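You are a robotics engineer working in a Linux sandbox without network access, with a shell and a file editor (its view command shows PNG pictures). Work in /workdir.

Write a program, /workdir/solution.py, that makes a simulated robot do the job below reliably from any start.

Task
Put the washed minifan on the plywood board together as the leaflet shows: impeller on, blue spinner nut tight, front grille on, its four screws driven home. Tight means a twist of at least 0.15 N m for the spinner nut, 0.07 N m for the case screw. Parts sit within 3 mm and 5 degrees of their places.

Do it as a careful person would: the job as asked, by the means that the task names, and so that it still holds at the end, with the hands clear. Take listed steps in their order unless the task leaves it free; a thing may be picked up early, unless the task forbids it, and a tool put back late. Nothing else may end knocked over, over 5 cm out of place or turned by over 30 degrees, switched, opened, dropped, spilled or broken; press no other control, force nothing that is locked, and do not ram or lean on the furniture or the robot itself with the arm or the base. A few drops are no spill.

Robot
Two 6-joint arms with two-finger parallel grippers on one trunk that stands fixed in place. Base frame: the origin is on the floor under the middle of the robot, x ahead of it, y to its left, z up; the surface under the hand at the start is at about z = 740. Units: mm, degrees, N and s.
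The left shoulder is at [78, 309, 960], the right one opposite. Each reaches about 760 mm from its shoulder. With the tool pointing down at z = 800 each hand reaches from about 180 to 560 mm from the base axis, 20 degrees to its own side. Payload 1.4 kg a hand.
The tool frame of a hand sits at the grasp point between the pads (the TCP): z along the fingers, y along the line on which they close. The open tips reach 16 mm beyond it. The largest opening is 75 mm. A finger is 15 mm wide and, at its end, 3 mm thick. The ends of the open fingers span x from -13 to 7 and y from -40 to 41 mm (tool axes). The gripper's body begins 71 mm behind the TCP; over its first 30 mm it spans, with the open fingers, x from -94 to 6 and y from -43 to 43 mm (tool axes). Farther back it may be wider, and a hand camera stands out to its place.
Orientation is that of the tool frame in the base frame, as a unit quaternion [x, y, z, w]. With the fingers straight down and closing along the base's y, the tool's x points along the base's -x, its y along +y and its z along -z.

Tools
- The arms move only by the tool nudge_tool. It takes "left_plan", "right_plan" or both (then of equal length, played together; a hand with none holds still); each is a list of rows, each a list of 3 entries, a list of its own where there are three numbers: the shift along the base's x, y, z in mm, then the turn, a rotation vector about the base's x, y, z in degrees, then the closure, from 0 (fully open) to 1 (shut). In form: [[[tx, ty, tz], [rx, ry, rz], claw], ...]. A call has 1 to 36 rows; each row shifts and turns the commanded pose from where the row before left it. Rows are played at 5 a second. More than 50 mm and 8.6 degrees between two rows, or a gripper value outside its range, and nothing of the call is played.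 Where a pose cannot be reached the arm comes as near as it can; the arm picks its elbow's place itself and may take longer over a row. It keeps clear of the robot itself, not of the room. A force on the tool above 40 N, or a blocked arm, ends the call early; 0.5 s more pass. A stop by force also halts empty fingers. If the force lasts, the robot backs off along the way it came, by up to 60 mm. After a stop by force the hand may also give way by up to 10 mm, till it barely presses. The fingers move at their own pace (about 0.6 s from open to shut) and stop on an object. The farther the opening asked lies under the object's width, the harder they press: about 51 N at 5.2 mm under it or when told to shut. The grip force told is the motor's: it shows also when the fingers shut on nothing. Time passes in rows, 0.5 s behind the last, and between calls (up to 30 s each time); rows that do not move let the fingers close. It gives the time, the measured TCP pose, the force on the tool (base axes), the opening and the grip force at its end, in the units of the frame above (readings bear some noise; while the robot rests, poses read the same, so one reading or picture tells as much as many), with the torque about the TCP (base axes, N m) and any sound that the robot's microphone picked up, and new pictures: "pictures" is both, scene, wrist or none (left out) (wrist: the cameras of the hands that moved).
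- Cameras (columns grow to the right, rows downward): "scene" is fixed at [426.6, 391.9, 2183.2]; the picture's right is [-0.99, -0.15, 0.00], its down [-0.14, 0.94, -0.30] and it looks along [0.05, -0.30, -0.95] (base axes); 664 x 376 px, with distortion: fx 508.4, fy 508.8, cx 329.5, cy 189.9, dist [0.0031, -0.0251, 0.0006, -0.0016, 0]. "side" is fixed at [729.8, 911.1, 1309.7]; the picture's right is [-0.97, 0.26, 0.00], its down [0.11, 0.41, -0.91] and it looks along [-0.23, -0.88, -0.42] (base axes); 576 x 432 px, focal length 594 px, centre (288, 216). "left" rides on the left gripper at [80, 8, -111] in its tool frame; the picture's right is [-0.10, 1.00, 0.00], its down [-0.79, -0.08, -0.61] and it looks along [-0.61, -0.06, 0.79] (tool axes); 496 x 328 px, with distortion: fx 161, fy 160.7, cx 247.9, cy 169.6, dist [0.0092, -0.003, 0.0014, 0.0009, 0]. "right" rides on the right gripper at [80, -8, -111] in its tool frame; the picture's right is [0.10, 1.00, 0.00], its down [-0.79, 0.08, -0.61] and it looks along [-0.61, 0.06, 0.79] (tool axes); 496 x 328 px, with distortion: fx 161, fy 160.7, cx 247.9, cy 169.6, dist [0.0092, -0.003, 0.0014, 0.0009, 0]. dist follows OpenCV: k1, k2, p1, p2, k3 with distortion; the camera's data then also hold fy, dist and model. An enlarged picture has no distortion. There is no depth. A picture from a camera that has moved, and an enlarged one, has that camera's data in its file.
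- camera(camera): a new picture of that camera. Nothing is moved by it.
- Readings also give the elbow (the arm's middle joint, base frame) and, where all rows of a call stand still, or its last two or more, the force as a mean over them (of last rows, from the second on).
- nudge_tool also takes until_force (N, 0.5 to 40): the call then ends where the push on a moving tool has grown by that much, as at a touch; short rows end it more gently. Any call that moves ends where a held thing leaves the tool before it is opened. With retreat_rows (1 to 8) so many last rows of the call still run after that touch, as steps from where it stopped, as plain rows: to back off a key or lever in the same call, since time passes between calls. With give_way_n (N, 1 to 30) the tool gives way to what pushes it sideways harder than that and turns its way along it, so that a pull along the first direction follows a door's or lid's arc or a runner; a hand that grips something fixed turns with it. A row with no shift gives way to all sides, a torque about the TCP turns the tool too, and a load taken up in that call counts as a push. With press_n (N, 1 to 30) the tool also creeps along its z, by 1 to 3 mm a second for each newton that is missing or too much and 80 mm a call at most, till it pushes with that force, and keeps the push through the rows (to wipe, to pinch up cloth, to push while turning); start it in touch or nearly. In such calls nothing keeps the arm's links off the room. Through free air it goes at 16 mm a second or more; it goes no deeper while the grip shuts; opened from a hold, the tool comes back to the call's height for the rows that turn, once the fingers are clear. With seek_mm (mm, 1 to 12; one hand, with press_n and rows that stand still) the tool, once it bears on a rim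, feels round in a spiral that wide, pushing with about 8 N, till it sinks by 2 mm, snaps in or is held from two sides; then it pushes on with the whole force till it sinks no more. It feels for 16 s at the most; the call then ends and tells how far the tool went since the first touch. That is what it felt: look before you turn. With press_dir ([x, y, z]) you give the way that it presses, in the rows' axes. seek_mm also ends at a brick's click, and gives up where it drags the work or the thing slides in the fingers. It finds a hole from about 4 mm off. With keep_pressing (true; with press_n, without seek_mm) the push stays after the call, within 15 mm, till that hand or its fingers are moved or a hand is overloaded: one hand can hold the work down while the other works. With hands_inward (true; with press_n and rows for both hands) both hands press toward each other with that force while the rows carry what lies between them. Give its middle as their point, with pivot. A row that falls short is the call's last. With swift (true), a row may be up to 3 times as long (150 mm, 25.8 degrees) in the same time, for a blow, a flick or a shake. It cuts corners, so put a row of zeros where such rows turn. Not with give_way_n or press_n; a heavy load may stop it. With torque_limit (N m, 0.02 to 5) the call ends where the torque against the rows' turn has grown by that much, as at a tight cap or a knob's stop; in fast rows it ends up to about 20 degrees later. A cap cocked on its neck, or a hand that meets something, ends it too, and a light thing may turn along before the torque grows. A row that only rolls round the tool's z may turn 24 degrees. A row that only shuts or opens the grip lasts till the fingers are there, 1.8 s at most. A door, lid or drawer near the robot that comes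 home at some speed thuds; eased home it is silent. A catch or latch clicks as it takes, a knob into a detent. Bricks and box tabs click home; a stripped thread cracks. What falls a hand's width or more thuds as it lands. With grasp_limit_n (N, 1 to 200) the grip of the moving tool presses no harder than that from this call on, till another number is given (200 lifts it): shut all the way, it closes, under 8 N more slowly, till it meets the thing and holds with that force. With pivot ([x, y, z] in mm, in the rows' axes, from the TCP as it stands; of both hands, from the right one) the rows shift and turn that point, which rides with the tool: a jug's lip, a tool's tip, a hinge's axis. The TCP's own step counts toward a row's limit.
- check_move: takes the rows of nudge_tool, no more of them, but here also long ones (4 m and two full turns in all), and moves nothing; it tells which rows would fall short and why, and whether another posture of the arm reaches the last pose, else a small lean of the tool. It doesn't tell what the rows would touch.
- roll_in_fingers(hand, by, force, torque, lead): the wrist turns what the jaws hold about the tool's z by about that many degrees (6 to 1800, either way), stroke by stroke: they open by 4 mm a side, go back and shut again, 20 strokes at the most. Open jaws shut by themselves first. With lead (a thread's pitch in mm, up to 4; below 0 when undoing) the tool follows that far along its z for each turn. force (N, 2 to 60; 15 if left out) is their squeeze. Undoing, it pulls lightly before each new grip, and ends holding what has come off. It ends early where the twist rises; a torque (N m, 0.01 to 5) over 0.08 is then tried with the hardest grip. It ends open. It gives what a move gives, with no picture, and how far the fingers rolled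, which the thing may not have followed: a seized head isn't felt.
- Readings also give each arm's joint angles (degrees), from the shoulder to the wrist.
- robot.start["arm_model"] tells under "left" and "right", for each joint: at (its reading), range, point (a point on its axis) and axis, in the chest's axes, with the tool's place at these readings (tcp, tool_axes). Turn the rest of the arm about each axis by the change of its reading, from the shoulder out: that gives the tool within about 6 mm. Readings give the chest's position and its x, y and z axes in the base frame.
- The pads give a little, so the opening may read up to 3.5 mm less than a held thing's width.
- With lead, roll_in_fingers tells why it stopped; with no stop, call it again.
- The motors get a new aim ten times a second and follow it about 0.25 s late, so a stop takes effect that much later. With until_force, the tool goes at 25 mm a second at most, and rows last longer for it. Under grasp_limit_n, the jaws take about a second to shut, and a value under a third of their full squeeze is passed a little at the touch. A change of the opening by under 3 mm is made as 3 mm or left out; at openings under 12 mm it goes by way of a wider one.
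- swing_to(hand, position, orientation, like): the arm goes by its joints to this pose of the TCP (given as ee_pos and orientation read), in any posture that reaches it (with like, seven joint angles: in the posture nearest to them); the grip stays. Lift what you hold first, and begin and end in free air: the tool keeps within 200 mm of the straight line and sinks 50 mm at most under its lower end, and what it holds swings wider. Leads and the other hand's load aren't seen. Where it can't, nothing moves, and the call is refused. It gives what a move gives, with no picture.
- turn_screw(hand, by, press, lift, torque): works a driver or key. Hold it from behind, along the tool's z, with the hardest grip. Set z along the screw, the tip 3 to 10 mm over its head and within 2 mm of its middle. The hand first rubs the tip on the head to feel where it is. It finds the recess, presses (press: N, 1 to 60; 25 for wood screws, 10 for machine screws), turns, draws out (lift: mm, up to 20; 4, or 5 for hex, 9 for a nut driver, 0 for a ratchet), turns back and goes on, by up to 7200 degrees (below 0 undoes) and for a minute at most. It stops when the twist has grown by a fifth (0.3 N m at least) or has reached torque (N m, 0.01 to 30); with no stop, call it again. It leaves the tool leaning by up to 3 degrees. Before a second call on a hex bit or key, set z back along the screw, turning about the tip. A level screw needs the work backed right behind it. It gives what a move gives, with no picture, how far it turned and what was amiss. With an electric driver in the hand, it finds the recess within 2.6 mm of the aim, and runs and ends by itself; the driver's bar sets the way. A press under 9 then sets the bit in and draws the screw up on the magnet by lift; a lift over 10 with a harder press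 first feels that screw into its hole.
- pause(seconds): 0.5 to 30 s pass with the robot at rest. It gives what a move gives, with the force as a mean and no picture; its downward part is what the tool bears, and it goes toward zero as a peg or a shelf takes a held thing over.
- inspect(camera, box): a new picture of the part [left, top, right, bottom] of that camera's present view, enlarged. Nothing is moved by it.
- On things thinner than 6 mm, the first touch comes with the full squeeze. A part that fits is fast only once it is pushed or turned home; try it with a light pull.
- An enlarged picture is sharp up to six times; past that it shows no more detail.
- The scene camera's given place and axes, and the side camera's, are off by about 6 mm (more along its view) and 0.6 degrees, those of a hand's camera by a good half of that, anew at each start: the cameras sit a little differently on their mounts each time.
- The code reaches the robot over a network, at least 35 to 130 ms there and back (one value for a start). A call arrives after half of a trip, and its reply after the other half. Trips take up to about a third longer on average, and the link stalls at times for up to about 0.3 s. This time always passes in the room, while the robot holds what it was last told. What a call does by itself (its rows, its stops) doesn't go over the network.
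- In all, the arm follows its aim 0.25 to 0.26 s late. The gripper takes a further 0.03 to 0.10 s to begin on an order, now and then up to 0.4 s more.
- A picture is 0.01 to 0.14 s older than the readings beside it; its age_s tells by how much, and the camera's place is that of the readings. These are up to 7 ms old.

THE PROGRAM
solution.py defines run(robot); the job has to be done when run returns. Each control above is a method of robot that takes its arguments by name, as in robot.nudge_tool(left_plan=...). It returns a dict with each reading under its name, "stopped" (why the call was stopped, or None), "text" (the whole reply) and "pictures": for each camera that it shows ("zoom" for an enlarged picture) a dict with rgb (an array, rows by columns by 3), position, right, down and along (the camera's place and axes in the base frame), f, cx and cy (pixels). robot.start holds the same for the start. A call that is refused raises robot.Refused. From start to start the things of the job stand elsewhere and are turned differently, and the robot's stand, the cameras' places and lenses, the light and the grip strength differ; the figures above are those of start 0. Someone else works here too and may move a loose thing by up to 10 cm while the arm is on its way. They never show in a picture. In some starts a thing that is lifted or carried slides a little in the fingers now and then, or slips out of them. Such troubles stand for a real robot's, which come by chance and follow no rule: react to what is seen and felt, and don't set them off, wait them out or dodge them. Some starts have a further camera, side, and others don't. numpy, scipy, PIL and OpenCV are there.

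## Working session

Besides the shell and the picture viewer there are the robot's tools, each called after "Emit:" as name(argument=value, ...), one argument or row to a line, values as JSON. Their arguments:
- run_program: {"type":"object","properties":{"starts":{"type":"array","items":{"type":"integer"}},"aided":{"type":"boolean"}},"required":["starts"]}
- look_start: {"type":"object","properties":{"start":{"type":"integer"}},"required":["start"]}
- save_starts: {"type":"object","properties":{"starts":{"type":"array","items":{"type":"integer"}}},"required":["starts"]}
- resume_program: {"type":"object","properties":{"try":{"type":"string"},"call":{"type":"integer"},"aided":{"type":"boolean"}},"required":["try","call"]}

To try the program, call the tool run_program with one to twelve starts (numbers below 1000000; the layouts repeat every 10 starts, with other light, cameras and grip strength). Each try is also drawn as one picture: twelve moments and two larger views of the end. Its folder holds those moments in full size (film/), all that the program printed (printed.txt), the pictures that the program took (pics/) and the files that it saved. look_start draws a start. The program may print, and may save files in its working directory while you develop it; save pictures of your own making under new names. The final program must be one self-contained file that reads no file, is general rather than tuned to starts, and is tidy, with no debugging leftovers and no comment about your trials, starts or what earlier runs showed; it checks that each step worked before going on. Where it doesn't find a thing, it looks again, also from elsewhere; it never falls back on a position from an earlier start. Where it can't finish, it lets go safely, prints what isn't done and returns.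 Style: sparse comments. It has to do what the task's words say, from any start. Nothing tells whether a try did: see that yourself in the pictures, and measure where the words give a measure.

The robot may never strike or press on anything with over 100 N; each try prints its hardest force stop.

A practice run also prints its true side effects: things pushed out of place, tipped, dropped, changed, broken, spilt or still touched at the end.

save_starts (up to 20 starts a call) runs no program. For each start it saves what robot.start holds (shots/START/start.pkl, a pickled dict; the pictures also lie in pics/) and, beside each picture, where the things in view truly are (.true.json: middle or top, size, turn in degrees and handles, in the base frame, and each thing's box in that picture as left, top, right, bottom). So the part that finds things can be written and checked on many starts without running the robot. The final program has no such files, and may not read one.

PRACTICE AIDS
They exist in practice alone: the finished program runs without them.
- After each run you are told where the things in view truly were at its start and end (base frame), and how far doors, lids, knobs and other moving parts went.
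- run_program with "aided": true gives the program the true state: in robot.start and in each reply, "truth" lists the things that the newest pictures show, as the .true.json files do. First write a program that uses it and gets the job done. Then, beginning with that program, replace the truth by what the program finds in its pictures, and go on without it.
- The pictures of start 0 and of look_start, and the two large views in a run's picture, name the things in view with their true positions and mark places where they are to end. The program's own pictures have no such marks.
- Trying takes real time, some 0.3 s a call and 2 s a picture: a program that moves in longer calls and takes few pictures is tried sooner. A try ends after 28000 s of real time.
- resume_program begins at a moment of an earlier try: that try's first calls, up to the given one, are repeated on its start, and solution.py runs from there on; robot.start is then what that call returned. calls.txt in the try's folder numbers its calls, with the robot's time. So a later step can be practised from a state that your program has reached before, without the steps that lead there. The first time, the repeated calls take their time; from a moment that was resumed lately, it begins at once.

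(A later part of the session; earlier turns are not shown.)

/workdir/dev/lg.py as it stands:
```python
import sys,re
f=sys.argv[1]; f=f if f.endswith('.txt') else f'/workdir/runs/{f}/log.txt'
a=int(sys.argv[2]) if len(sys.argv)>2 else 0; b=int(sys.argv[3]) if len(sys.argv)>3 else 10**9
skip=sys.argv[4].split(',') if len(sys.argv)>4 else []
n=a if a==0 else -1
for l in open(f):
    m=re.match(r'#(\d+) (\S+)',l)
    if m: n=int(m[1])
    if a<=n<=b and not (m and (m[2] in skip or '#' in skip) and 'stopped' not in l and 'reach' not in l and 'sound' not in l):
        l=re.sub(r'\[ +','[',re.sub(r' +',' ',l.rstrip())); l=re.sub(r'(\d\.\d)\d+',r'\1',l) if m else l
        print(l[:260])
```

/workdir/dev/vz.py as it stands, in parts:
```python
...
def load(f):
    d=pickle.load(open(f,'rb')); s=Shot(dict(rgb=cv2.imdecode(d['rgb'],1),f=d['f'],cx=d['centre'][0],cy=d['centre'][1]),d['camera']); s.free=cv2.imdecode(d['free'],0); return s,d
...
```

```bash
cd /workdir; cat src/e_board.py src/f_loose.py
```

```text
# ---------------------------------------------------------------- the board

DRIVER_LEAN, DRIVER_REACH, DRIVER_SWING = 70, 157.0, 50
PEG = HOLDERS[0]


def look_from(hand, point, distance, lean=0, aside=0, gap=None):
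    view = hand.viewpoint(point, distance, lean, aside)
    if view is not None:
        hand.travel(view, gap=gap)
    return view is not None


def sight(hand, model=cage, tries=6, radius=140):
    """Looks at the fan on the board from where the hand is. Returns its pose as seen, or None."""
    fit = Fit(hand.shot(at(hand.board, -25 * Z), radius), model, hand.board, hand.doubt_of(hand.board), tries)
    if fit.score < 0.6:
        return None
    hand.learn(fit.pose, fit.information)
    return fit.pose


def inspect_fan(hand, model=cage, views=((270, 0, 0),)):
    """Sights the fan from the given distances, leans and sides, and from others where that fails."""
    wanted, seen = len(views), None
    for view in (*views, (270, 30, 25), (270, 30, -25), (300, 10, 0)):
        found = sight(hand, model, 24, 160) if look_from(hand, hand.board[:3, 3], *view) else None
        seen, wanted = (seen, wanted) if found is None else (found, wanted - 1)
        if not wanted:
            break
    if seen is None:
        raise Failed("the fan is not to be seen")
    return seen


def search_cage(hand, shot):
    level = shift(z=hand.board[2, 3])
    middle = level @ pose(hand.base * (X + Y) + 550 * unit(hand.pose[:3, 2] * (X + Y)))
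    ground, best = Ground(shot, middle, -30, 450, 450), None
    for point, share in ground.peaks(ground.yellow(), 90, 4):
        for yaw in (0, 30, 60) if share > 0.2 and (best is None or best.score < 0.72) else ():
            hand.expect_board(middle @ pose(point * (X + Y), rot(Z * yaw)), 25, 10)
            fit = Fit(shot, cage, hand.board, hand.doubt_of(hand.board), 15)
            if fit.count > 150 and (best is None or fit.score > best.score):
                best = fit
    return best if best and best.score > 0.6 else None


def find_board(hand):
    """Finds the cage, and by the grille beside it which way the board lies."""
    ahead = hand.toward((600, 0, 0))
    for aside, out in ((0, 430), (30, 400), (-30, 400), (0, 300), (60, 350)):
        yaw = ahead + aside
        place = (hand.base + out * rot(Z * yaw)[:, 0]) * (X + Y) + (hand.board[2, 3] + 230) * Z
        hand.travel(pose(place, leaning(yaw, 35)), 200, gap=OPEN)
        shot = hand.shot()
        fit = search_cage(hand, shot)
        if fit is None:
            continue
        ground = Ground(shot, fit.pose, -70, 360, 360)
        ways = [a for a in (0, 90, 180, 270) if abs(wrap(heading(fit.pose[:3, 1]) + a)) < 85]
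        shares = [ground.yellow()[np.linalg.norm((ground.points - rot(Z * a) @ (-255 * X))[..., :2], axis=2) < 90].mean()
                  for a in ways]
        if max(shares) > 0.25:
            seen = fit.pose @ spin(ways[np.argmax(shares)])
            hand.expect_board(pose(seen[:3, 3] * (X + Y) + hand.board[2, 3] * Z, rot(Z * heading(seen[:3, 0]))), 60, 10)
            hand.learn(seen, np.linalg.inv(spread(3, 1)))
            return
    raise Failed("the board with the cage was not found")


def calibrate(hand):
    for point in ((40, -130, -87), (200, -20, -87), (-150, -100, -87)):
        place = at(hand.board, point)
        R = leaning(hand.toward(place), 15)
        hand.travel(hand.raised(pose(place - R @ (hand.mount[:3, 3] + 400 * rot(-Y * 32)[:, 2]), R), 120), gap=OPEN)
        if hand.find_camera():
            return inspect_fan(hand, views=((270, 30, -30), (270, 30, 30), (380, 45, 0)))
    raise Failed(f"the {hand.side} camera does not show the fingers clearly")


def gripping(point, yaw, lean):
    """The pose with the fingers' lowest corners level with the point and their pads over it."""
    R = leaning(yaw, lean)
    return pose(point - min(6 - lean / 8, 4) * rot(Z * yaw)[:, 0] - R @ FINGER_CORNER, R)


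def driving_pose(hand, head, swing):
    return pose(head + DRIVER_REACH * Z, leaning(hand.toward(head) + swing, DRIVER_LEAN))


def drawn(way):
    """How the board moves, in its own axes, when its peg is drawn this way."""
    turn = np.degrees(np.cross(PEG, way)[2] / (235 ** 2 + PEG[:2] @ PEG[:2]))
    return pose(PEG + way) @ spin(turn) @ pose(-PEG)


def working_way(left, right):
    """The least slide of the board that brings the screws into the right arm's reach and the fan into the left's."""
    def room(way):
        heads = at(right.board @ drawn(way), HOLES + 30 * Z)
        poses = [driving_pose(right, head, swing) for head in heads for swing in (-DRIVER_SWING, DRIVER_SWING)]
        poses += [gripping(head + 30 * Z, right.toward(head), 42) for head in heads]
        knobs = at(left.board @ drawn(way), [[-250, 0, -20], [0, 0, 60]])
        return min(*map(right.room, poses), *(left.room(pose(p, leaning(left.toward(p), 42))) for p in knobs))

    ways = sorted((np.array([x, -y, 0.0]) for x in range(0, 181, 10) for y in range(0, 101, 10)), key=norm)
    return next((way for way in ways if room(way) > 3), None)


def grip_peg(hand, run):
    """Takes the board by one of its pegs, so that the arm can draw it along the run."""
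    middle = at(hand.board, HOLDERS.mean(0))
    find = lambda: Fit(hand.shot(middle, 70), holders, hand.board, hand.doubt_of(hand.board), 12)
    for aside in (0, 30, -30, 0):
        fit = find() if look_from(hand, middle, 230, 10, aside, gap=38) else None
        if fit is None or fit.score < 0.6:
            continue
        start = at(fit.pose, PEG - 12 * Z)
        grips = (gripping(start, hand.toward(start + run / 2), lean) for lean in (15, 0, 25, 35, 45, -15))
        grip = next((T for T in grips if hand.can(shift(z=40) @ T, T, pose(run + 15 * unit(run)) @ T, pose(run + 50 * Z) @ T)), None)
        if grip is None:
            break
        hand.travel(shift(z=40) @ grip, 0)
        fit = find()
        grip = pose((fit.score > 0.5) * (at(fit.pose, PEG - 12 * Z) - start)) @ grip
        hand.move(shift(z=30) @ grip, grip, pace=(8, 4), rest=1)
        hand.settle(grip, within=1.5)
        hand.move(gap=0, rest=1, grasp_limit_n=200)
        if 13 < hand.gap < 21:
            return
        hand.move(gap=38, rest=1)
    raise Failed("the board could not be taken by its peg")


def slide_board(hand, way):
    """Draws the board this way, in its own axes. Returns how it has moved."""
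    run = hand.board[:3, :3] @ way * (X + Y)
    grip_peg(hand, run)
    before = hand.pose
    if not hand.move(pose(run) @ before, pace=(6, 3), rest=1):
        hand.move(pose(2 * (before[:3, 3] + run) - hand.pose[:3, 3], before[:3, :3]), pace=(4, 3), rest=1)
    hand.relax()
    moved = (hand.pose[:3, 3] - before[:3, 3]) @ hand.board[:3, :3] * (X + Y)
    hand.move(gap=38, rest=1)
    hand.move(shift(z=50) @ hand.pose, pace=(12, 4))
    return drawn(moved)


# ---------------------------------------------------------------- loose things

class Part:
    """A loose thing: its outline, the ball round it, its grip, its outermost points and how it lies on the board."""

    def __init__(self, name, model, middle, radius, grip, width, hull, patch=None, side=1, turns=(0,), rest=np.eye(4)):
        self.name, self.model, self.middle, self.radius, self.hull = name, model, middle * Z, radius, np.array(hull)
        self.grip, self.width, self.opening = grip * Z, width, min(width + min(24, 1.5 * width), OPEN)
        self.patch, self.side, self.turns, self.rest = patch, side, turns, rest


def circle(radius):
    return [radius * rot(Z * a)[:, 0] for a in range(0, 360, 30)]


IMPELLER = Part("impeller", impeller, 22, 35, 18, 32, circle(70), (Ground.white, 8500, 10))
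NUT = Part("spinner nut", nut, 10, 25, 6.5, 27.5, [0 * Z], (Ground.blue, 800, 2), -1)
GRILLE = Part("grille", grille, 15, 140, 21, 42, circle(130), (Ground.yellow, 36000, 14), -1, (0, 30, 60), shift(z=4.7))
DRIVER = Part("screwdriver", screwdriver, 102, 120, DRIVER_REACH, 34, [0 * Z, 100 * Z, 205 * Z], (Ground.black, 2100, 4), 1,
              (0, 180), pose((-157, 0, 7), rot(Y * 87.5)))
STANDING_SCREW = Part("screw", screw_in_holder, -14, 18, -7, 9, [-SCREW * Z])
HELD_SCREW = Part("screw", screw, -9, 12, -7, 9, [-SCREW * Z])


def look(hand, part, guess, doubt, tries=3):
    """The part's pose as the hand sees it near the guess, or None."""
    radius = part.radius + 2.5 * np.sqrt(doubt[0, 0])
    fit = Fit(hand.shot(at(guess, part.middle), radius), part.model, guess, doubt, tries)
    return fit.pose if fit.score > 0.55 and fit.count > 30 else None


def search(hand, part):
    """Looks over the board for the part, then at it from close by."""
    mask, area, bridge = part.patch
    doubt = carried(spread(12, 12, 3, 0.6, 0.6, 10 if len(part.turns) > 1 else 0.1), part.rest)
    for x, y in ((200, -20), (100, -130), (280, 60), (0, 100), (-150, -100), (-250, 60)):
        if not look_from(hand, at(hand.board, (part.side * x, y, -RIM_HEIGHT)), 380, 5, gap=OPEN):
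            continue
        ground = Ground(hand.shot(), hand.board, at(part.rest, part.middle)[2] - RIM_HEIGHT, 450, 280)
        ground.seen &= np.linalg.norm(ground.points[..., :2], axis=2) > 125
        for point, way in list(ground.blobs(mask(ground), area, bridge))[:3]:
            if not look_from(hand, at(hand.board, point), 170 + part.radius, 5):
                continue
            shot = hand.shot(at(hand.board, point), 1.2 * part.radius + 30)
            guesses = [hand.board @ shift(*point[:2], -RIM_HEIGHT) @ spin(way + a) @ part.rest for a in part.turns]
            fit = max((Fit(shot, part.model, guess, doubt, 6) for guess in guesses), key=lambda fit: fit.score)
            if fit.score > 0.55 and fit.count > 40:
                return fit.pose
    raise Failed(f"the {part.name} was not found")


def least_lean(hand, points, swings=(0,)):
    """The most upright lean at which the hand reaches all the points, also when swung round them."""
    reaches = lambda lean: all(hand.room(gripping(p, hand.toward(p) + a, lean)) > 4 for p in points for a in swings)
    return next((lean for lean in range(10, 48, 2) if reaches(lean)), 48)


def comes_down(hand, grip):
    return hand.clear(grip) and hand.can(shift(z=35) @ grip, grip)


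def upright_grip(hand, part, seen, place, swings=(0,)):
    """A way to take the standing part, as a function of its pose, with which it can be stood at the place."""
    point = at(seen, part.grip)
    lean = max(least_lean(hand, [point + 35 * Z]), least_lean(hand, [place + part.grip + z * Z for z in (0, 45)], swings))
    for aside in sorted(range(-90, 91, 15), key=abs):
        yaw = hand.toward(point) + aside
        if comes_down(hand, gripping(point, yaw, lean)):
            return lambda T: gripping(at(T, part.grip), yaw, lean)
    return None


def holds(hand, part):
    return abs(hand.gap + 1.5 - part.width) < 3.5


def take(hand, part, seen, grip, force=35):
    """Takes the part up from about where it was seen. Returns its pose in the hand, or None."""
    hand.travel(shift(z=35) @ grip(seen), gap=part.opening)
    seen = look(hand, part, seen, carried(spread(5, 5, 2.5, 0.5, 0.5, 1), part.rest))
    if seen is None:
        return None
    hand.move(shift(z=20) @ grip(seen), grip(seen), pace=(7, 4), rest=1)
    for _ in range(2):
        hand.settle(grip(seen), within=0.8)
        before, closer = grip(seen), look(hand, part, seen, carried(spread(1.5, 0.4), part.rest))
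        seen = seen if closer is None else closer
        if norm(offset(before, grip(seen))[:3]) < 1.5:
            break
    held = inv(hand.pose) @ seen
    held[1, 3] -= at(held, part.grip)[1]
    hand.move(gap=0, rest=1, grasp_limit_n=force)
    if holds(hand, part) and not hand.move(shift(z=25) @ hand.pose, pace=(5, 4)) and holds(hand, part):
        return held
    hand.move(gap=part.opening, rest=1)
    return None


def pick(hand, part, place, swings=(0,)):
    for _ in range(4):
        seen = search(hand, part)
        grip = upright_grip(hand, part, seen, place, swings)
        if grip is None:
            raise Failed(f"the {part.name} lies out of reach")
        held = take(hand, part, seen, grip)
        if held is not None:
            return held
    raise Failed(f"the {part.name} could not be picked up")


class Load:
    """A part in a hand, to be brought upright over a spot of the fan. Heights are those of its origin over the rim."""

    def __init__(self, hand, part, held, spot=0 * Z):
        self.hand, self.part, self.held, self.spot, self.frame = hand, part, held, spot, hand.board
        self.yaw, hand.load = hand.toward(at(hand.board, spot)), at(held, part.hull)

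    def goal(self, z, swing=0, aside=0 * Z):
        T = self.frame @ pose(self.spot + aside + z * Z)
        now = heading(np.cross((T @ inv(self.held))[:3, 1], Z))
        turn = self.yaw + swing - now
        return T @ spin(turn - wrap(turn, 90) if self.part is GRILLE else turn) @ inv(self.held)

    def place(self):
        return at(inv(self.frame) @ self.hand.pose, self.held[:3, 3]) - self.spot

    def swing(self):
        return wrap(heading(np.cross(self.hand.pose[:3, 1], Z)) - self.yaw)

    def in_hand(self):
        """Looks how the part sits in the fingers. False if it is not there."""
        for doubt, tries in ((spread(1, 1.5), 3), (spread(5, 5), 18)) if holds(self.hand, self.part) else ():
            seen = look(self.hand, self.part, self.hand.pose @ self.held, carried(doubt, pose(-self.part.grip)), tries)
            if seen is not None:
                self.held = inv(self.hand.pose) @ seen
                return True
        return False

    def set_on(self, model, hover, above, passed, swing=0):
        """Carries the part over the fan and lowers it till it has passed a height, anew where it catches."""
        hand, ahead = self.hand, rot(Z * (self.yaw + swing)) @ X @ self.frame[:3, :3]
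        hand.travel(self.goal(hover, swing), -RIM_HEIGHT)
        for step in (0, 0, 1.5, -1.5):
            if not self.in_hand():
                return False
            seen = sight(hand, model)
            self.frame = hand.board if seen is None else seen
            hand.settle(self.goal(above, swing, step * ahead), self.held[:3, 3])
            hand.move(self.goal(passed - 4, swing, step * ahead), pace=(2, 2), rest=1)
            if self.place()[2] < passed:
                return holds(hand, self.part)
            hand.move(self.goal(hover, swing), pace=(5, 4))
        raise Failed(f"the {self.part.name} does not go into its place")

    def let_go(self, opening=None):
        self.hand.load = self.hand.load[:0]
        self.hand.relax()
        self.hand.move(gap=opening or self.part.opening, rest=1)
        self.hand.move(shift(z=15) @ self.hand.pose, shift(z=45) @ self.hand.pose, pace=(8, 4))
```

```bash
cd /workdir; cat src/g_fan.py src/h_screws.py
```

```text
# ---------------------------------------------------------------- impeller, nut and grille

IMPELLER_SEAT, NUT_SEAT, NUT_TWIST = -41, -11, 0.3


def sits(hand, part, z, model=cage):
    """The offset of the part from its seat at this height, as a look from above shows it, or None."""
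    seat = inspect_fan(hand, model, ((230, 15, 0),)) @ shift(z=z)
    seen = look(hand, part, seat, spread(1, 1, 4, 0.5, 0.5, 0.1), 6)
    return None if seen is None else offset(seat, seen)


def put_impeller(hand):
    for _ in range(4):
        load = Load(hand, IMPELLER, pick(hand, IMPELLER, at(hand.board, IMPELLER_SEAT * Z)))
        if load.set_on(cage, 25, 4, -6):
            hand.move(load.goal(IMPELLER_SEAT - 5), pace=(3, 2), rest=1)
        load.let_go()
        miss = sits(hand, IMPELLER, IMPELLER_SEAT)
        if miss is not None and norm(miss[:3]) < 3:
            return
    raise Failed("the impeller is not on its shaft")


def arc(step, start, end, pose_at):
    return [pose_at(a) for a in np.linspace(start, end, int(np.ceil(abs(end - start) / step)) + 1)[1:]]


def put_nut(hand):
    for _ in range(4):
        load = Load(hand, NUT, pick(hand, NUT, at(hand.board, NUT_SEAT * Z), (-45, 45)))
        if load.set_on(cage, 12, 4, -3.5, 45):
            return run_nut_down(load)
        load.let_go()
    raise Failed("the spinner nut is not on the shaft")


def run_nut_down(load):
    hand, z = load.hand, load.place()[2] - 1.5
    for _ in range(45):
        turned = lambda a: load.goal(z, a)
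        if hand.move(*arc(7.5, 45, -45, turned), torque_limit=0.15) or hand.twist > 0.15:
            start = load.swing()
            for swing in np.arange(start - 5, max(start - 50, -55), -5):
                hand.move(turned(swing), rest=2)
                if hand.twist > NUT_TWIST:
                    return load.let_go()
        z = max(z - 0.25, NUT_SEAT)
        hand.move(gap=38, rest=1)
        hand.move(*arc(15, load.swing(), 45, turned), pace=(50, 20), swift=True)
        hand.move(gap=0, rest=1)
    raise Failed("the spinner nut does not come tight")


def put_grille(hand):
    for _ in range(4):
        load = Load(hand, GRILLE, pick(hand, GRILLE, hand.board[:3, 3]))
        if load.set_on(cage, 30, 8, 2):
            return load.let_go()
        load.let_go()
    raise Failed("the grille is not on the cage")


# ---------------------------------------------------------------- the screws

def put_screw(hand, full, hole):
    """Takes a screw from the farthest of the full holders that suits, and stands it in the hole."""
    distance = lambda k: norm(at(hand.board, HOLDERS[k]) - hand.base)
    for k in 2 * sorted(full, key=distance, reverse=True):
        seen = hand.board @ pose(HOLDERS[k] + STANDING * Z)
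        grip = upright_grip(hand, STANDING_SCREW, seen, at(hand.board, hole + SCREW * Z))
        held = None if grip is None else take(hand, STANDING_SCREW, seen, grip)
        if held is not None:
            full.remove(k)
            load = Load(hand, HELD_SCREW, held, hole + SCREW * Z)
            placed = load.set_on(grille, 22, 11, 3)
            load.let_go(13.5)
            if placed:
                return
    raise Failed("a screw could not be put in")


def handle_grip(turn, lean):
    """A grip on the lying screwdriver, as a function of its pose. With turn 180 the tip is on the camera's side."""
    return lambda T: pose(at(T, DRIVER.grip) + 6 * Z, leaning(heading(-T[:3, 2]) + turn, lean))


DRIVING_GRIP = handle_grip(180, DRIVER_LEAN - 90)
CARRYING_GRIPS = [handle_grip(turn, lean) for lean in (0, 20, 35, -20) for turn in (0, 180)]


def free_places(hand, near):
    """Poses in which the screwdriver lies free on the board and the driving grip reaches it, the least turned first."""
    places = [shift(x, y, -RIM_HEIGHT) @ spin(a) @ shift(x=55) @ DRIVER.rest
              for x in (230, 260, 290) for y in (0, 30, 60) for a in range(0, 360, 15)]
    for place in sorted(places, key=lambda T: between(T[:3, 2], near[:3, 2]) + 0.2 * norm(T[:2, 3] - near[:2, 3])):
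        p = at(place, np.linspace(0, 205, 12)[:, None] * Z)[:, :2]
        free = (abs(p) < (355, 140)).all() and np.hypot(*p.T).min() > 145
        if free and np.linalg.norm(p[:, None] - HOLDERS[:, :2], axis=2).min() > 55:
            grip = DRIVING_GRIP(hand.board @ place)
            if min(hand.room(grip), hand.room(shift(z=35) @ grip)) > 14 and comes_down(hand, grip):
                yield place


def lay_driver(load, place):
    """Lays the screwdriver down at a pose on the board."""
    hand = load.hand
    goal = lambda z: hand.board @ shift(z=z) @ place @ inv(load.held)
    hand.travel(goal(25), -RIM_HEIGHT)
    if load.in_hand():
        hand.move(goal(-4), pace=(3, 2), rest=1)
    load.let_go()


def move_driver(hand, seen, places):
    """Moves the screwdriver to the first of the places to which a grip leads. Returns that place, or None."""
    grips = [grip for grip in CARRYING_GRIPS if comes_down(hand, grip(seen))]
    for place in places:
        for grip in (grip for grip in grips if comes_down(hand, grip(hand.board @ place))):
            held = take(hand, DRIVER, seen, grip)
            if held is not None:
                lay_driver(Load(hand, DRIVER, held), place)
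            return place
    raise Failed("the screwdriver lies out of reach")


def take_driver(hand):
    for _ in range(6):
        seen = search(hand, DRIVER)
        if hand.room(DRIVING_GRIP(seen)) < 5 or not comes_down(hand, DRIVING_GRIP(seen)):
            move_driver(hand, seen, free_places(hand, inv(hand.board) @ seen))
            continue
        held = take(hand, DRIVER, seen, DRIVING_GRIP, 200)
        if held is not None:
            return Load(hand, DRIVER, held)
    raise Failed("the screwdriver could not be picked up")
```

```bash
cd /workdir; for k in 0 2 3 4 6 8; do echo == $k; grep -n "impeller" runs/025_start$k/log.txt | head -12 | cut -c1-200; done
```

```text
== 0
48:    f018_impeller score 0.92 n 80 off [ 8.36 13.41  0.28 -0.04  0.21 -0.  ] 0.2s
50:    f019_impeller score 0.87 n 80 off [ 0.22  0.73  0.63 -0.1   0.05  0.  ] 0.1s
53:    f020_impeller score 0.82 n 80 off [-0.13 -0.12  0.38 -0.08  0.03 -0.  ] 0.1s
57:    f021_impeller score 0.79 n 48 off [-0.33  0.46 -0.99 -0.56 -0.84 -0.  ] 0.1s
65:#68 put_impeller t106.9 r at [ 1.43 -2.14 -5.13] err [-1.38 -0.13  7.45] [ 0.24 -0.    0.31] F [ 1.3  0.6 11.7] M [0.06, -0.09, -0.03] gap 29.9 33.6  
71:    f024_impeller score 0.79 n 80 off [ 0.52 -0.13  3.03  0.02  0.   -0.  ] 0.1s
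75:    f025_impeller score 0.66 n 80 off [ -2.26 -19.84   1.53  -0.06  -0.02  -0.  ] 0.1s
77:    f026_impeller score 0.53 n 80 off [-2.63 -2.29  0.25 -0.25 -0.07 -0.  ] 0.1s
81:    f027_impeller score 0.67 n 80 off [ -9.25 -22.26   1.15   0.12   0.03   0.  ] 0.1s
84:    f028_impeller score 0.48 n 80 off [ 1.78 -6.2  -0.81 -0.06  0.24  0.  ] 0.1s
89:    f029_impeller score 0.61 n 80 off [-15.84 -23.13   1.92  -0.16  -0.2   -0.  ] 0.1s
91:    f030_impeller score 0.50 n 80 off [-5.7  -0.47  0.49  0.03 -0.16  0.  ] 0.1s
== 2
48:    f018_impeller score 0.33 n 80 off [-0.87 22.16  1.31 -0.01 -0.23  0.  ] 0.2s
51:    f019_impeller score 0.94 n 80 off [ 7.13 22.89  0.86 -0.15 -0.04  0.  ] 0.1s
53:    f020_impeller score 0.87 n 80 off [ 0.32 -0.07  0.13 -0.01 -0.17 -0.  ] 0.1s
58:    f021_impeller score 0.81 n 80 off [-0.74  1.86  0.67 -0.08 -0.14 -0.  ] 0.1s
61:    f022_impeller score 0.80 n 80 off [ 0.57 -0.54  0.36 -0.01 -0.07 -0.  ] 0.1s
65:    f023_impeller score 0.85 n 50 off [ 0.28  0.21  0.27  0.36 -0.3   0.  ] 0.1s
73:#79 put_impeller t123.3 r at [ 0.43 -5.   -4.89] err [-0.64  0.05  6.65] [ 0.22 -0.13 -0.05] F [ 0.5  0.4 10.7] M [0.03, 0.08, 0.03] gap 30.9 35.0  
79:    f026_impeller score 0.74 n 80 off [ 0.26  0.23  3.13 -0.13  0.06  0.  ] 0.1s
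82:    f027_impeller score 0.27 n 80 off [-12.52  19.75   0.4   -0.08  -0.12   0.  ] 0.2s
85:    f028_impeller score 0.21 n 80 off [-2.89 17.16 -0.16  0.01 -0.07 -0.  ] 0.1s
88:    f029_impeller score 0.27 n 80 off [-4.24 18.61 -0.55  0.02 -0.04  0.  ] 0.1s
91:    f030_impeller score 0.36 n 80 off [ -9.72 -27.01  -0.84   0.09  -0.03   0.  ] 0.2s
== 3
51:    f021_impeller score 0.92 n 80 off [ 8.48  1.46  0.5  -0.08  0.09  0.  ] 0.1s
53:    f022_impeller score 0.87 n 80 off [-0.56  0.61  0.09 -0.06 -0.    0.  ] 0.1s
56:    f023_impeller score 0.77 n 80 off [ 0.99  1.88  1.51 -0.45 -0.12  0.  ] 0.1s
58:    f024_impeller score 0.85 n 80 off [-0.01  0.35 -0.33  0.06 -0.09  0.  ] 0.1s
62:    f025_impeller score 0.86 n 50 off [-1.22  0.41 -2.02  0.2   0.1  -0.  ] 0.1s
70:#70 put_impeller t116.3 r at [-0.05 -3.97 -3.18] err [-3.56  0.54  6.41] [0.28 0.41 0.14] F [ 1.6  0.4 11.9] M [-0.05, 0.06, -0.02] gap 30.4 35.5  
76:    f028_impeller score 0.80 n 80 off [ 0.19  0.01  3.16 -0.04  0.04 -0.  ] 0.1s
79:    f029_impeller score 0.42 n 80 off [ 7.66 -3.19  2.21 -0.03 -0.   -0.  ] 0.1s
85:    f030_impeller score 0.29 n 80 off [ 12.8  -30.19  -0.36   0.14   0.12   0.  ] 0.1s
== 4
44:    f015_impeller score 0.93 n 80 off [ 9.07  9.61  1.09  0.11  0.1  -0.  ] 0.2s
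46:    f016_impeller score 0.85 n 80 off [-1.2   1.61  1.18  0.05 -0.08 -0.  ] 0.1s
51:    f017_impeller score 0.80 n 80 off [-0.65 -0.72 -0.09  0.01 -0.12 -0.  ] 0.1s
55:    f018_impeller score 0.77 n 49 off [ 0.06 -0.14  0.17 -0.47 -0.1   0.  ] 0.1s
63:#69 put_impeller t106.3 r at [ 4.25 -0.13 -5.24] err [-0.85 -0.56  6.91] [ 0.09 -0.29 -0.3 ] F [-1.9 -2.1  8.9] M [0.06, -0.07, -0.04] gap 29.9 31.3  
69:    f021_impeller score 0.80 n 80 off [ 0.56 -0.18  3.02 -0.09  0.06 -0.  ] 0.1s
72:    f022_impeller score 0.33 n 80 off [-14.57 -12.9    1.67   0.     0.01  -0.  ] 0.1s
75:    f023_impeller score 0.52 n 80 off [ 25.36 -20.69   2.11   0.09   0.16  -0.  ] 0.1s
78:    f024_impeller score 0.56 n 80 off [-10.45 -32.26  -1.34   0.09  -0.13   0.  ] 0.1s
82:    f025_impeller score 0.46 n 80 off [ 1.43  6.39 -1.34  0.02 -0.15  0.  ] 0.1s
87:    f026_impeller score 0.42 n 80 off [ 12.17 -16.16   4.01  -0.18  -0.07  -0.  ] 0.1s
90:    f027_impeller score 0.38 n 80 off [-15.08  -1.92   1.11  -0.1   -0.03   0.  ] 0.1s
== 6
48:    f018_impeller score 0.90 n 80 off [ 12.37 -11.92   1.87   0.07   0.21  -0.  ] 0.1s
50:    f019_impeller score 0.87 n 80 off [-3.77  2.18  0.07 -0.07  0.05 -0.  ] 0.1s
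53:    f020_impeller score 0.82 n 80 off [ 0.29  0.52 -0.26 -0.12  0.    0.  ] 0.1s
57:    f021_impeller score 0.79 n 48 off [ 0.05 -0.61  0.44  0.66  0.48 -0.  ] 0.1s
63:#66 put_impeller t109.8 r at [ 2.6  -1.34 -6.07] err [ 0.26 -0.54  5.96] [0.12 0.02 0.05] F [-2.2 -1.1  6.4] M [-0.01, 0.04, 0.0] gap 29.8 33.1  
69:    f024_impeller score 0.83 n 80 off [-0.05 -0.56  3.4   0.06 -0.03 -0.  ] 0.1s
73:    f025_impeller score 0.58 n 80 off [-10.01 -13.62   4.93   0.07  -0.07  -0.  ] 0.1s
75:    f026_impeller score 0.45 n 80 off [-5.4   5.08 -2.1   0.05 -0.11 -0.  ] 0.1s
79:    f027_impeller score 0.51 n 80 off [-11.79 -13.55   4.3   -0.03   0.08  -0.  ] 0.1s
82:    f028_impeller score 0.51 n 80 off [  0.88 -10.63   2.21   0.11  -0.09  -0.  ] 0.1s
84:    f029_impeller score 0.40 n 80 off [-0.32 15.14  2.49  0.01 -0.02 -0.  ] 0.1s
87:    f030_impeller score 0.45 n 80 off [-11.13 -11.43  -2.32   0.05   0.02   0.  ] 0.1s
== 8
47:    f018_impeller score 0.96 n 80 off [ 8.28 13.53  0.44  0.09  0.13 -0.  ] 0.1s
49:    f019_impeller score 0.86 n 80 off [-0.47  0.62  0.87  0.   -0.06  0.  ] 0.1s
51:    f020_impeller score 0.80 n 80 off [-0.43 -0.09 -0.1  -0.01  0.03 -0.  ] 0.1s
55:    f021_impeller score 0.81 n 50 off [ 0.16 -0.69  0.67 -0.65  0.3  -0.  ] 0.1s
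63:#66 put_impeller t107.8 r at [ 5.04 -1.5  -3.92] err [-1.65 -1.19  8.03] [-0.14  0.1   0.01] F [-1.7 -1.1  9.1] M [0.02, -0.12, 0.01] gap 29.8 31.0  
69:    f024_impeller score 0.79 n 80 off [-0.83 -1.74  2.76 -0.   -0.04  0.  ] 0.1s
73:    f025_impeller score 0.57 n 80 off [-25.37 -24.89  -2.09   0.28   0.05   0.  ] 0.1s
76:    f026_impeller score 0.46 n 80 off [-6.79  1.56 -5.35  0.02  0.07  0.  ] 0.1s
81:    f027_impeller score 0.54 n 80 off [ 28.87 -22.46   3.86   0.06   0.11   0.  ] 0.1s
84:    f028_impeller score 0.57 n 80 off [ 19.44 -15.86   0.24   0.08  -0.24  -0.  ] 0.2s
86:    f029_impeller score 0.61 n 80 off [-2.8  -3.33 -0.91  0.11 -0.26  0.  ] 0.1s
93:    f030_impeller score 0.42 n 80 off [-0.03 -2.04  3.18  0.1   0.02  0.  ] 0.1s
```

```bash
cd /workdir; cat dev/pv.py dev/vz.py dev/crop.py dev/mk.sh dev/rs.sh; ls runs/025_start0 | head -50
```

```text
exec(open('/workdir/dev/vz.py').read())
cols,s=int(sys.argv[1]),float(sys.argv[2]); mont([picture(f,s,dots=not os.environ.get('RAW')) for f in sys.argv[3:]],cols,'/workdir/v/a.png')
import sys,json,pickle,glob,os,time
sys.path.insert(0,'/workdir/dev')
from mont import mont
for f in sorted(glob.glob('/workdir/src/*.py')): exec(compile(open(f).read(),f,'exec'))
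np.set_printoptions(precision=2,suppress=True,linewidth=170)
def overlay(shot,items,s=1.5,gamma=1):
    im=np.ascontiguousarray((255*(shot.rgb[...,::-1]/255)**gamma).astype(np.uint8)); im[shot.free==0]//=2
    im=cv2.resize(im,None,fx=s,fy=s,interpolation=cv2.INTER_CUBIC)
    for (model,T),col in zip(items,[(255,0,255),(255,255,0),(0,0,255)]):
        for u,v in (Edges(shot,model,T).pixel+.5)*s-.5: cv2.circle(im,(int(u*16),int(v*16)),14,col,-1,cv2.LINE_AA,4)
    return im
def marks(shot,model,T,s=3,gamma=1,crop=None,tone=None):
    im=np.ascontiguousarray((255*(shot.rgb[...,::-1]/255)**gamma).astype(np.uint8))
    if tone: im=cv2.cvtColor(cv2.normalize(shot.tone(tone),None,0,255,cv2.NORM_MINMAX).astype(np.uint8),cv2.COLOR_GRAY2BGR)
    im[shot.free==0]//=2
    im=cv2.resize(im,None,fx=s,fy=s,interpolation=cv2.INTER_CUBIC); e=Edges(shot,model,T)
    if len(e.points)<1: return im
    a,f,g=e.nearest(shot,2)
    for (u,v),k,w in zip((e.pixel+.5)*s-.5,f,a): cv2.circle(im,(int(u*16),int(v*16)),20,(0,0,255) if not k else (0,200,0) if abs(w)<.8 else (255,0,255),-1,cv2.LINE_AA,4)
    if crop is not None:
        lo=np.maximum((e.pixel.min(0)-crop)*s,0).astype(int); hi=((e.pixel.max(0)+crop)*s).astype(int); im=im[lo[1]:hi[1],lo[0]:hi[0]]
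    return np.ascontiguousarray(im)
def diagnose(items,model,reach=2.5):
    """items: (shot,T). per call site in the model: share found, median offset px and mm"""
    import inspect, collections
    acc=collections.defaultdict(list)
    for shot,T in items:
        o=Outline(at(inv(T),shot.camera[:3,3])); sites=[]; add=o.add
        def spy(*a,**k):
            f=sys._getframe(1)
            while 'b_vision' in f.f_code.co_filename: f=f.f_back
            sites.append((f.f_code.co_filename,f.f_lineno)); add(*a,**k)
        o.add=spy; model(o)
        for site,part in zip(sites,o.parts):
            if len(part[0])==0: continue
            e=Edges(shot,lambda q:q.parts.append(part),T)
            if len(e.points)==0: continue
            a,f,g=e.nearest(shot,reach); d=shot.local(at(T,e.points))[:,2]/shot.f
            acc[site]+=list(zip(a,f,g,a*d))
    import linecache
    for site,v in sorted(acc.items()):
        v=np.array(v); k=v[:,1]>0
        if k.any(): print('%4d found %.2f px %5.2f mm %5.2f mad %.2f con %.2f |'%(len(v),k.mean(),np.median(v[k,0]),np.median(v[k,3]),np.median(abs(v[k,0]-np.median(v[k,0]))),np.median(v[k,2])),linecache.getline(*site).strip()[:80])
def load(f):
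    d=pickle.load(open(f,'rb')); s=Shot(dict(rgb=cv2.imdecode(d['rgb'],1),f=d['f'],cx=d['centre'][0],cy=d['centre'][1]),d['camera']); s.free=cv2.imdecode(d['free'],0); return s,d
def picture(f,s=1,gamma=.8,dots=True):
    shot,d=load(f); im=np.ascontiguousarray((255*(shot.rgb[...,::-1]/255)**gamma).astype(np.uint8))
    im=cv2.resize(im,None,fx=s,fy=s,interpolation=cv2.INTER_CUBIC if s>=1 else cv2.INTER_AREA)
    if dots:
        for u,v in (d.get('pixel',np.zeros((0,2)))+.5)*s-.5: cv2.circle(im,(int(u*16),int(v*16)),12,(255,0,255),-1,cv2.LINE_AA,4)
    cv2.putText(im,f.split('start')[-1][:-4]+' %.2f'%d.get('score',0),(4,14),0,.45,(255,255,0),1,cv2.LINE_AA)
    return im
exec(open('/workdir/dev/vz.py').read())
# crop.py cols scale w h file:u:v ...
cols,s,w,h=int(sys.argv[1]),float(sys.argv[2]),int(sys.argv[3]),int(sys.argv[4]); out=[]
for a in sys.argv[5:]:
    f,*uv=a.split(':'); im=picture(f,s,dots=not os.environ.get('RAW')); u,v=[float(x)*s for x in uv] if uv else (im.shape[1]/2,im.shape[0]/2)
    im=cv2.getRectSubPix(im,(int(w*s),int(h*s)),(u,v)); cv2.putText(im,f.split('start')[-1][:-4],(4,14),0,.45,(255,255,0),1,cv2.LINE_AA); out.append(im)
mont(out,cols,'/workdir/v/a.png')
#!/bin/bash
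cd /workdir; cat src/*.py dev/hooks.py "$@" > solution.py; python3 -m py_compile solution.py
#!/bin/bash
# rs.sh runs/NNN_startK/ck_x.pkl dev/eN.py
cd /workdir; (cat src/*.py dev/hooks.py; python3 -c "
import base64,pickle,sys
b=open('$1','rb').read(); print('STATE =',repr(base64.b64encode(b).decode())); print('call',pickle.loads(b)['call'],file=sys.stderr)"; cat $2) > solution.py; python3 -m py_compile solution.py
calls.txt
ck_ready.pkl
f001_cage.pkl
f002_cage.pkl
f003_cage.pkl
f004_cage.pkl
f005_cage.pkl
f006_cage.pkl
f007_open_fingers.pkl
f008_cage.pkl
f009_cage.pkl
f010_cage.pkl
f011_holders.pkl
f012_holders.pkl
f013_cage.pkl
f014_open_fingers.pkl
f015_cage.pkl
f016_cage.pkl
f017_cage.pkl
f018_impeller.pkl
f019_impeller.pkl
f020_impeller.pkl
f021_impeller.pkl
f022_cage.pkl
f023_cage.pkl
f024_impeller.pkl
f025_impeller.pkl
f026_impeller.pkl
f027_impeller.pkl
f028_impeller.pkl
f029_impeller.pkl
f030_impeller.pkl
f031_impeller.pkl
f032_impeller.pkl
f033_impeller.pkl
f034_impeller.pkl
film
film.png
log.txt
pics
printed.txt
solution.py
stiff.npy
```

```bash
cd /workdir; grep -n "TRUE\|CHECK\|sits\|grille \[" runs/025_start1/log.txt | cut -c1-200; grep -n "impeller" runs/025_start{1,5,9}/log.txt | grep -v TRUE | cut -c1-170; cat shots/0/pics/*scene.true.json 2>/dev/null | python3 -c "
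import json,sys
d=json.load(sys.stdin)
d=d if isinstance(d,list) else d.get('things',d)
for t in d: print({k:v for k,v in t.items() if k not in('box','handles')})" | cut -c1-260
```

```text
44:CHECKPOINT ready 43
70:      TRUE fan impeller [518.0, -43.0, 815.0] -117.0 0 [800.0, 830.0]
72:CHECKPOINT imp 74
225:nut sits [ 0.11 -2.6   3.76  0.51  0.17 -0.  ]
226:      TRUE fan impeller [517.0, -43.0, 815.0] -118.0 0 [800.0, 830.0]
227:      TRUE spinner nut [517.0, -43.0, 839.0] 64.0 0 [830.0, 849.0]
228:CHECKPOINT nut 231
252:grille [-0.83  1.41 -0.34  0.09  0.04 -0.31]
253:      TRUE front grille [518.0, -44.0, 854.0] -138.0 0 [834.0, 873.0]
254:      TRUE motor cage [523.0, -50.0, 797.0] -138.0 0 [754.0, 841.0]
256:CHECKPOINT grille 258
279:      TRUE front grille [518.0, -44.0, 854.0] -138.0 0 [834.0, 873.0]
280:      TRUE case screw [625.0, -49.0, 846.0] -146.0 0 [837.0, 855.0]
281:      TRUE case screw [304.0, -69.0, 773.0] -138.0 0 [764.0, 782.0]
282:      TRUE case screw [304.0, -136.0, 773.0] -138.0 0 [764.0, 782.0]
283:      TRUE case screw [270.0, -99.0, 773.0] -138.0 0 [764.0, 782.0]
301:      TRUE front grille [517.0, -43.0, 854.0] -137.0 0 [834.0, 873.0]
302:      TRUE case screw [624.0, -47.0, 846.0] -145.0 0 [837.0, 855.0]
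303:      TRUE case screw [522.0, 65.0, 846.0] -54.0 0 [837.0, 855.0]
304:      TRUE case screw [304.0, -136.0, 773.0] -138.0 0 [764.0, 782.0]
305:      TRUE case screw [270.0, -99.0, 773.0] -138.0 0 [764.0, 782.0]
324:      TRUE front grille [517.0, -42.0, 854.0] -138.0 0 [834.0, 873.0]
325:      TRUE case screw [625.0, -47.0, 846.0] -145.0 0 [837.0, 855.0]
326:      TRUE case screw [522.0, 65.0, 846.0] -54.0 0 [837.0, 855.0]
327:      TRUE case screw [516.0, -151.0, 848.0] -165.0 0 [839.0, 858.0]
328:      TRUE case screw [270.0, -99.0, 773.0] -138.0 0 [764.0, 782.0]
346:      TRUE front grille [519.0, -44.0, 854.0] -138.0 0 [834.0, 873.0]
347:      TRUE case screw [625.0, -48.0, 846.0] -145.0 0 [837.0, 855.0]
348:      TRUE case screw [523.0, 64.0, 846.0] -54.0 0 [837.0, 855.0]
349:      TRUE case screw [518.0, -153.0, 848.0] -164.0 1 [839.0, 858.0]
350:      TRUE case screw [411.0, -39.0, 846.0] -138.0 0 [837.0, 855.0]
351:CHECKPOINT screws 337
381:      TRUE cross screwdriver [322.0, -260.0, 790.0] -47.0 1 [773.0, 807.0]
382:CHECKPOINT driver 381
runs/025_start1/log.txt:47:    f018_impeller score 0.95 n 80 off [ 8.24 12.44  0.44  0.06  0.14 -0.  ] 0.1s
runs/025_start1/log.txt:49:    f019_impeller score 0.87 n 80 off [ 1.16  0.69  0.51 -0.02 -0.12  0.  ] 0.1s
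runs/025_start1/log.txt:54:    f020_impeller score 0.81 n 80 off [ 0.33  0.14 -0.48 -0.04  0.04  0.  ] 0.1s
runs/025_start1/log.txt:58:    f021_impeller score 0.76 n 48 off [ 0.35 -0.48  0.64  0.15  0.34 -0.  ] 0.1s
runs/025_start1/log.txt:63:#66 put_impeller t108.5 r at [ 3.85 -1.37 -4.68] err [-1.43 -0.04  5.31] [ 0.25 -0.04  0.06] F [2.  2.3 9.2] M [-0.06, 0.0, -0.03] gap 29.7 32.
runs/025_start1/log.txt:69:    f024_impeller score 0.75 n 80 off [ 0.24 -0.17  2.56 -0.05  0.06 -0.  ] 0.1s
runs/025_start5/log.txt:53:    f024_impeller score 0.94 n 80 off [-2.21  7.51  0.91 -0.23 -0.06  0.  ] 0.2s
runs/025_start5/log.txt:55:    f025_impeller score 0.89 n 80 off [ 0.18 -0.1   0.59  0.02 -0.08  0.  ] 0.1s
runs/025_start5/log.txt:57:    f026_impeller score 0.85 n 80 off [-0.66  0.    0.12  0.09 -0.09  0.  ] 0.1s
runs/025_start5/log.txt:61:    f027_impeller score 0.83 n 48 off [ 0.07  0.39  0.23  0.99 -0.09  0.  ] 0.1s
runs/025_start5/log.txt:66:#63 put_impeller t107.5 r at [ 0.82 -3.99 -4.68] err [-1.77 -0.53  4.02] [-0.19  0.48 -0.21] F [2.7 0.8 7.9] M [0.01, 0.08, 0.01] gap 30.0 31.2
runs/025_start5/log.txt:72:    f030_impeller score 0.80 n 80 off [ 0.71 -0.42  2.34 -0.03 -0.02 -0.  ] 0.1s
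runs/025_start9/log.txt:47:    f018_impeller score 0.90 n 80 off [ 8.86  1.6   2.21 -0.1   0.14 -0.  ] 0.1s
runs/025_start9/log.txt:49:    f019_impeller score 0.88 n 80 off [ 0.05 -0.3   0.7  -0.14  0.04 -0.  ] 0.1s
runs/025_start9/log.txt:52:    f020_impeller score 0.74 n 80 off [ 1.36  0.44  1.03 -0.36 -0.02  0.  ] 0.1s
runs/025_start9/log.txt:55:    f021_impeller score 0.83 n 80 off [-0.86  0.02 -0.91  0.03 -0.09  0.  ] 0.1s
runs/025_start9/log.txt:59:    f022_impeller score 0.81 n 49 off [ 0.37 -0.12  0.37  0.51  0.31  0.  ] 0.0s
runs/025_start9/log.txt:65:#68 put_impeller t109.7 r at [ 1.65 -1.74 -4.05] err [-0.59 -0.56  7.01] [-0.33 -0.03  0.63] F [ 0.6  1.4 13.6] M [0.09, 0.03, 0.0] gap 30.0 31
runs/025_start9/log.txt:71:    f025_impeller score 0.72 n 80 off [-0.27 -0.19  2.83 -0.1   0.01 -0.  ] 0.1s
{'name': 'fan impeller', 'centre': [490.0, -245.0, 769.0], 'size': [135.0, 135.0, 30.0], 'yaw': -139.0, 'tilt': 0, 'foot_top_z': [754.0, 784.0]}
{'name': 'front grille', 'centre': [790.0, 112.0, 773.0], 'size': [203.0, 203.0, 39.0], 'yaw': -139.0, 'tilt': 0, 'foot_top_z': [754.0, 793.0]}
{'name': 'spinner nut', 'centre': [606.0, 134.0, 763.0], 'size': [28.0, 27.0, 19.0], 'yaw': -139.0, 'tilt': 0, 'foot_top_z': [754.0, 773.0]}
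{'name': 'case screw', 'centre': [386.0, -70.0, 773.0], 'size': [9.0, 9.0, 19.0], 'yaw': -139.0, 'tilt': 0, 'foot_top_z': [764.0, 782.0]}
{'name': 'case screw', 'centre': [384.0, -138.0, 773.0], 'size': [9.0, 9.0, 19.0], 'yaw': -139.0, 'tilt': 0, 'foot_top_z': [764.0, 782.0]}
{'name': 'case screw', 'centre': [352.0, -100.0, 773.0], 'size': [9.0, 9.0, 19.0], 'yaw': -139.0, 'tilt': 0, 'foot_top_z': [764.0, 782.0]}
{'name': 'cross screwdriver', 'centre': [353.0, -263.0, 769.0], 'size': [204.0, 34.0, 31.0], 'yaw': -49.0, 'tilt': 0, 'foot_top_z': [754.0, 785.0]}
{'name': 'motor cage', 'centre': [606.0, -58.0, 797.0], 'size': [184.0, 201.0, 87.0], 'yaw': -139.0, 'tilt': 0, 'foot_top_z': [754.0, 841.0]}
{'name': 'fan board', 'centre': [600.0, -51.0, 780.0], 'size': [740.0, 330.0, 81.0], 'yaw': -139.0, 'tilt': 0, 'foot_top_z': [740.0, 821.0]}
{'name': 'perfume box', 'centre': [140.0, -479.0, 758.0], 'size': [85.0, 36.0, 36.0], 'yaw': -142.0, 'tilt': 0, 'foot_top_z': [740.0, 776.0]}
{'name': 'hair oil box', 'centre': [196.0, -543.0, 757.0], 'size': [90.0, 34.0, 34.0], 'yaw': -137.0, 'tilt': 0, 'foot_top_z': [740.0, 774.0]}
```

```bash
cd /workdir; python3 dev/lg.py 025_start7 48 200 | cut -c1-230
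```

```text
#48 travel t81.5 r at [207.4 74.8 21.0] err [0.6 0.2 0.1] [-0.0 -0.1 -0.1] F [-2.7 -0.1 -0.9] M [0.0, -0.0, 0.0] gap 74.4 0.1
 f018_impeller score 0.91 n 80 off [11.11 2.04 2.2 -0.04 0.13 -0. ] 0.2s
#51 travel t84.3 r at [210.4 71.3 -14.1] err [0.9 -0.8 1.0] [-0.0 -0.1 -0.0] F [0.4 0.1 0.4] M [-0.0, 0.0, -0.0] gap 56.4 0.1
 f019_impeller score 0.90 n 80 off [-0.93 -0.81 0.12 -0.07 -0.02 -0. ] 0.2s
#53 take t86.5 r at [211.6 70.3 -48.6] err [-0.1 -0.5 1.4] [-0.0 -0.1 -0.0] F [-0.1 -0.6 0.8] M [-0.0, 0.0, 0.0] gap 56.4 0.0
#54 settle t87.2 r at [210.5 70.2 -50.5] err [-0.0 0.5 -0.4] [-0.0 -0. 0.0] F [0.2 -0.2 1.2] M [0.0, 0.0, -0.0] gap 56.4 0.1
 f020_impeller score 0.83 n 80 off [0.21 0.34 -0.32 -0.1 0.03 -0. ] 0.1s
#56 take t89.1 r at [210.6 71.3 -49.9] err [1.0 0.2 0.0] [0.0 -0.4 -0.0] F [4.6 -1. 3.9] M [0.0, 0.0, -0.0] gap 30.0 32.2
#57 take t90.9 r at [211.2 71.8 -29.0] err [0.4 -0.6 -4.0] [-0.1 0.4 -0.0] F [0.1 0.6 -1.1] M [0.0, -0.0, -0.0] gap 30.0 31.9
#58 travel t95.3 r at [0.5 -5.2 63.6] err [-0.5 0.2 2.9 ] [0.1 -0.5 0.3] F [-2. -2.1 -0.5] M [0.0, 0.0, 0.0] gap 30.0 32.5
 f021_impeller score 0.83 n 48 off [-0.3 0.11 -0.5 -0.22 0.43 0. ] 0.1s
 f022_cage score 0.54 n 277 off [-2.88 -8.35 3.35 0.32 0.1 0.48] 0.3s
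#61 settle t96.9 r at [1.6 -2.2 39.8] err [-0.5 0.1 1.0] [-0.3 0.1 -0.0] F [4.3 2. 5.1] M [-0.0, 0.0, 0.0] gap 30.0 32.2
#62 settle t97.7 r at [1.8 -1.9 39.6] err [-0.3 -0.0 0.8] [0.2 0.2 -0.1] F [2.2 1.8 5.1] M [-0.0, 0.0, 0.0] gap 30.0 32.4
#63 settle t98.5 r at [1.2 -2.4 39.1] err [-0.6 0.6 0.3] [0.0 0.3 0.0] F [-5.2 -3.1 0.7] M [0.0, -0.0, -0.0] gap 30.0 31.6
#64 settle t99.2 r at [1.4 -1.6 38.9] err [-0.1 0.2 0.0] [0.3 -0.0 -0.0] F [-5.8 -3.1 2. ] M [0.0, 0.0, 0.0] gap 30.0 32.3
#65 set_on t101.6 r at [1.9 -0. 35.6] err [1.4 -0.5 10.5] [0.6 -0.7 -0.0] F [-2.9 -3.2 15.2] M [0.0, 0.1, 0.0] gap 30.0 32.1
#66 set_on t103.8 r at [-0.5 -2.0 58.2] err [1.4 1.2 -2.4] [0.1 -0.4 0.1] F [-4.3 -1.5 -0.6] M [0.0, 0.0, 0.0] gap 30.0 32.5
 f023_impeller score 0.86 n 48 off [0.01 -0.01 0.09 -0.05 -0.15 -0. ] 0.1s
 f024_cage score 0.55 n 273 off [-2.76 -8.38 2.55 0.31 -0.12 0.5 ] 0.2s
#69 settle t105.4 r at [1.6 -1.2 40.1] err [0.3 -0.1 1.3] [-0.0 -0.0 0.0] F [-1.2 -1.4 0.1] M [0.0, 0.0, 0.0] gap 30.0 31.7
#70 settle t106.4 r at [1.7 -0.9 39.2] err [0.5 -0.2 0.3] [0.1 -0.1 0.0] F [-5.9 -1.7 1.2] M [0.0, 0.0, 0.0] gap 30.0 32.0
#71 settle t107.2 r at [1.2 -0.9 39.6] err [0.5 0.1 0.6] [0.1 -0.3 0.0] F [3.4 1.2 4.3] M [0.0, 0.0, -0.0] gap 30.0 32.1
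#72 settle t107.9 r at [1.5 -1.4 39.6] err [0.2 0.0 0.9] [-0.1 0.1 -0.2] F [-2.8 -2.5 0.2] M [0.0, -0.0, 0.0] gap 30.0 32.1
#73 set_on t110.3 r at [1.1 -0.9 36.0] err [0.7 0.3 11.1] [0.1 -0.3 -0.1] F [-0.3 -0.2 18. ] M [0.0, 0.0, 0.0] gap 29.8 32.3
#74 set_on t112.5 r at [2.1 -0.8 55.8] err [-0.5 -0.0 -3.3] [-0.3 0.4 -0.3] F [-2.5 -0.3 -1.2] M [0.0, -0.0, 0.0] gap 29.8 31.9
 f025_impeller score 0.87 n 48 off [-0.01 0.1 0.06 0.14 -0.13 -0. ] 0.1s
 f026_cage score 0.58 n 276 off [-1.65 -6.7 2.2 0.42 0.03 0.51] 0.2s
#77 settle t114.3 r at [0.8 -0.0 40.3] err [-0.3 -0.0 1.8] [0.1 0.1 -0.0] F [0.5 -0.2 3.6] M [-0.0, 0.0, 0.0] gap 29.8 32.2
#78 settle t115.1 r at [0.3 -0.4 39.5] err [-0.1 0.0 0.6] [0.1 -0.2 -0.0] F [-2.5 -1.2 3.8] M [0.0, 0.0, 0.0] gap 29.8 32.2
#79 set_on t117.5 r at [1.3 1.5 36.2] err [1.5 -1.2 11.1] [0.2 -1.0 -0.1] F [0.9 -1.3 17.2] M [0.0, 0.0, 0.0] gap 29.8 32.1
#80 set_on t119.6 r at [1.8 -0.9 58.4] err [1.3 -1.0 -1.8 ] [-0.3 -0.3 0.2] F [-2.1 -2.4 -0.8] M [-0.0, 0.0, 0.0] gap 29.8 32.0
 f027_impeller score 0.84 n 48 off [-0.13 -0.05 -0.02 -0.06 0.33 0. ] 0.1s
 f028_cage score 0.56 n 277 off [-2.49 -7.64 2.61 0.31 -0.04 0.55] 0.3s
#83 settle t121.2 r at [3.0 -3.4 39.5] err [-0.7 -0.2 0.9] [-0.3 0.4 0.1] F [4.6 2.8 4.6] M [-0.0, 0.0, -0.0] gap 29.8 31.8
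#84 settle t122.2 r at [2.9 -1.6 39.2] err [0.8 -0.5 0.4] [0.2 -0.1 -0.1] F [4.6 2.7 4.4] M [-0.0, 0.0, 0.0] gap 29.8 32.3
#85 settle t122.9 r at [2.5 -2.6 38.6] err [-0.0 -0.0 -0.1] [0.2 -0.1 -0.1] F [3.6 1.5 6.5] M [-0.0, -0.0, 0.0] gap 29.8 31.6
#86 set_on t125.3 r at [3.0 -1.7 35.2] err [0.7 -0.7 10.2] [0.2 -0.7 -0.0] F [-0.2 -1.6 16.8] M [0.0, 0.0, 0.0] gap 29.8 31.8
#87 set_on t127.4 r at [0.7 -2.8 59.6] err [0.3 0.1 -0.9 ] [-0.2 -0.3 -0.0] F [-3. -0.2 -0.8] M [-0.0, -0.0, -0.0] gap 29.8 31.9
```

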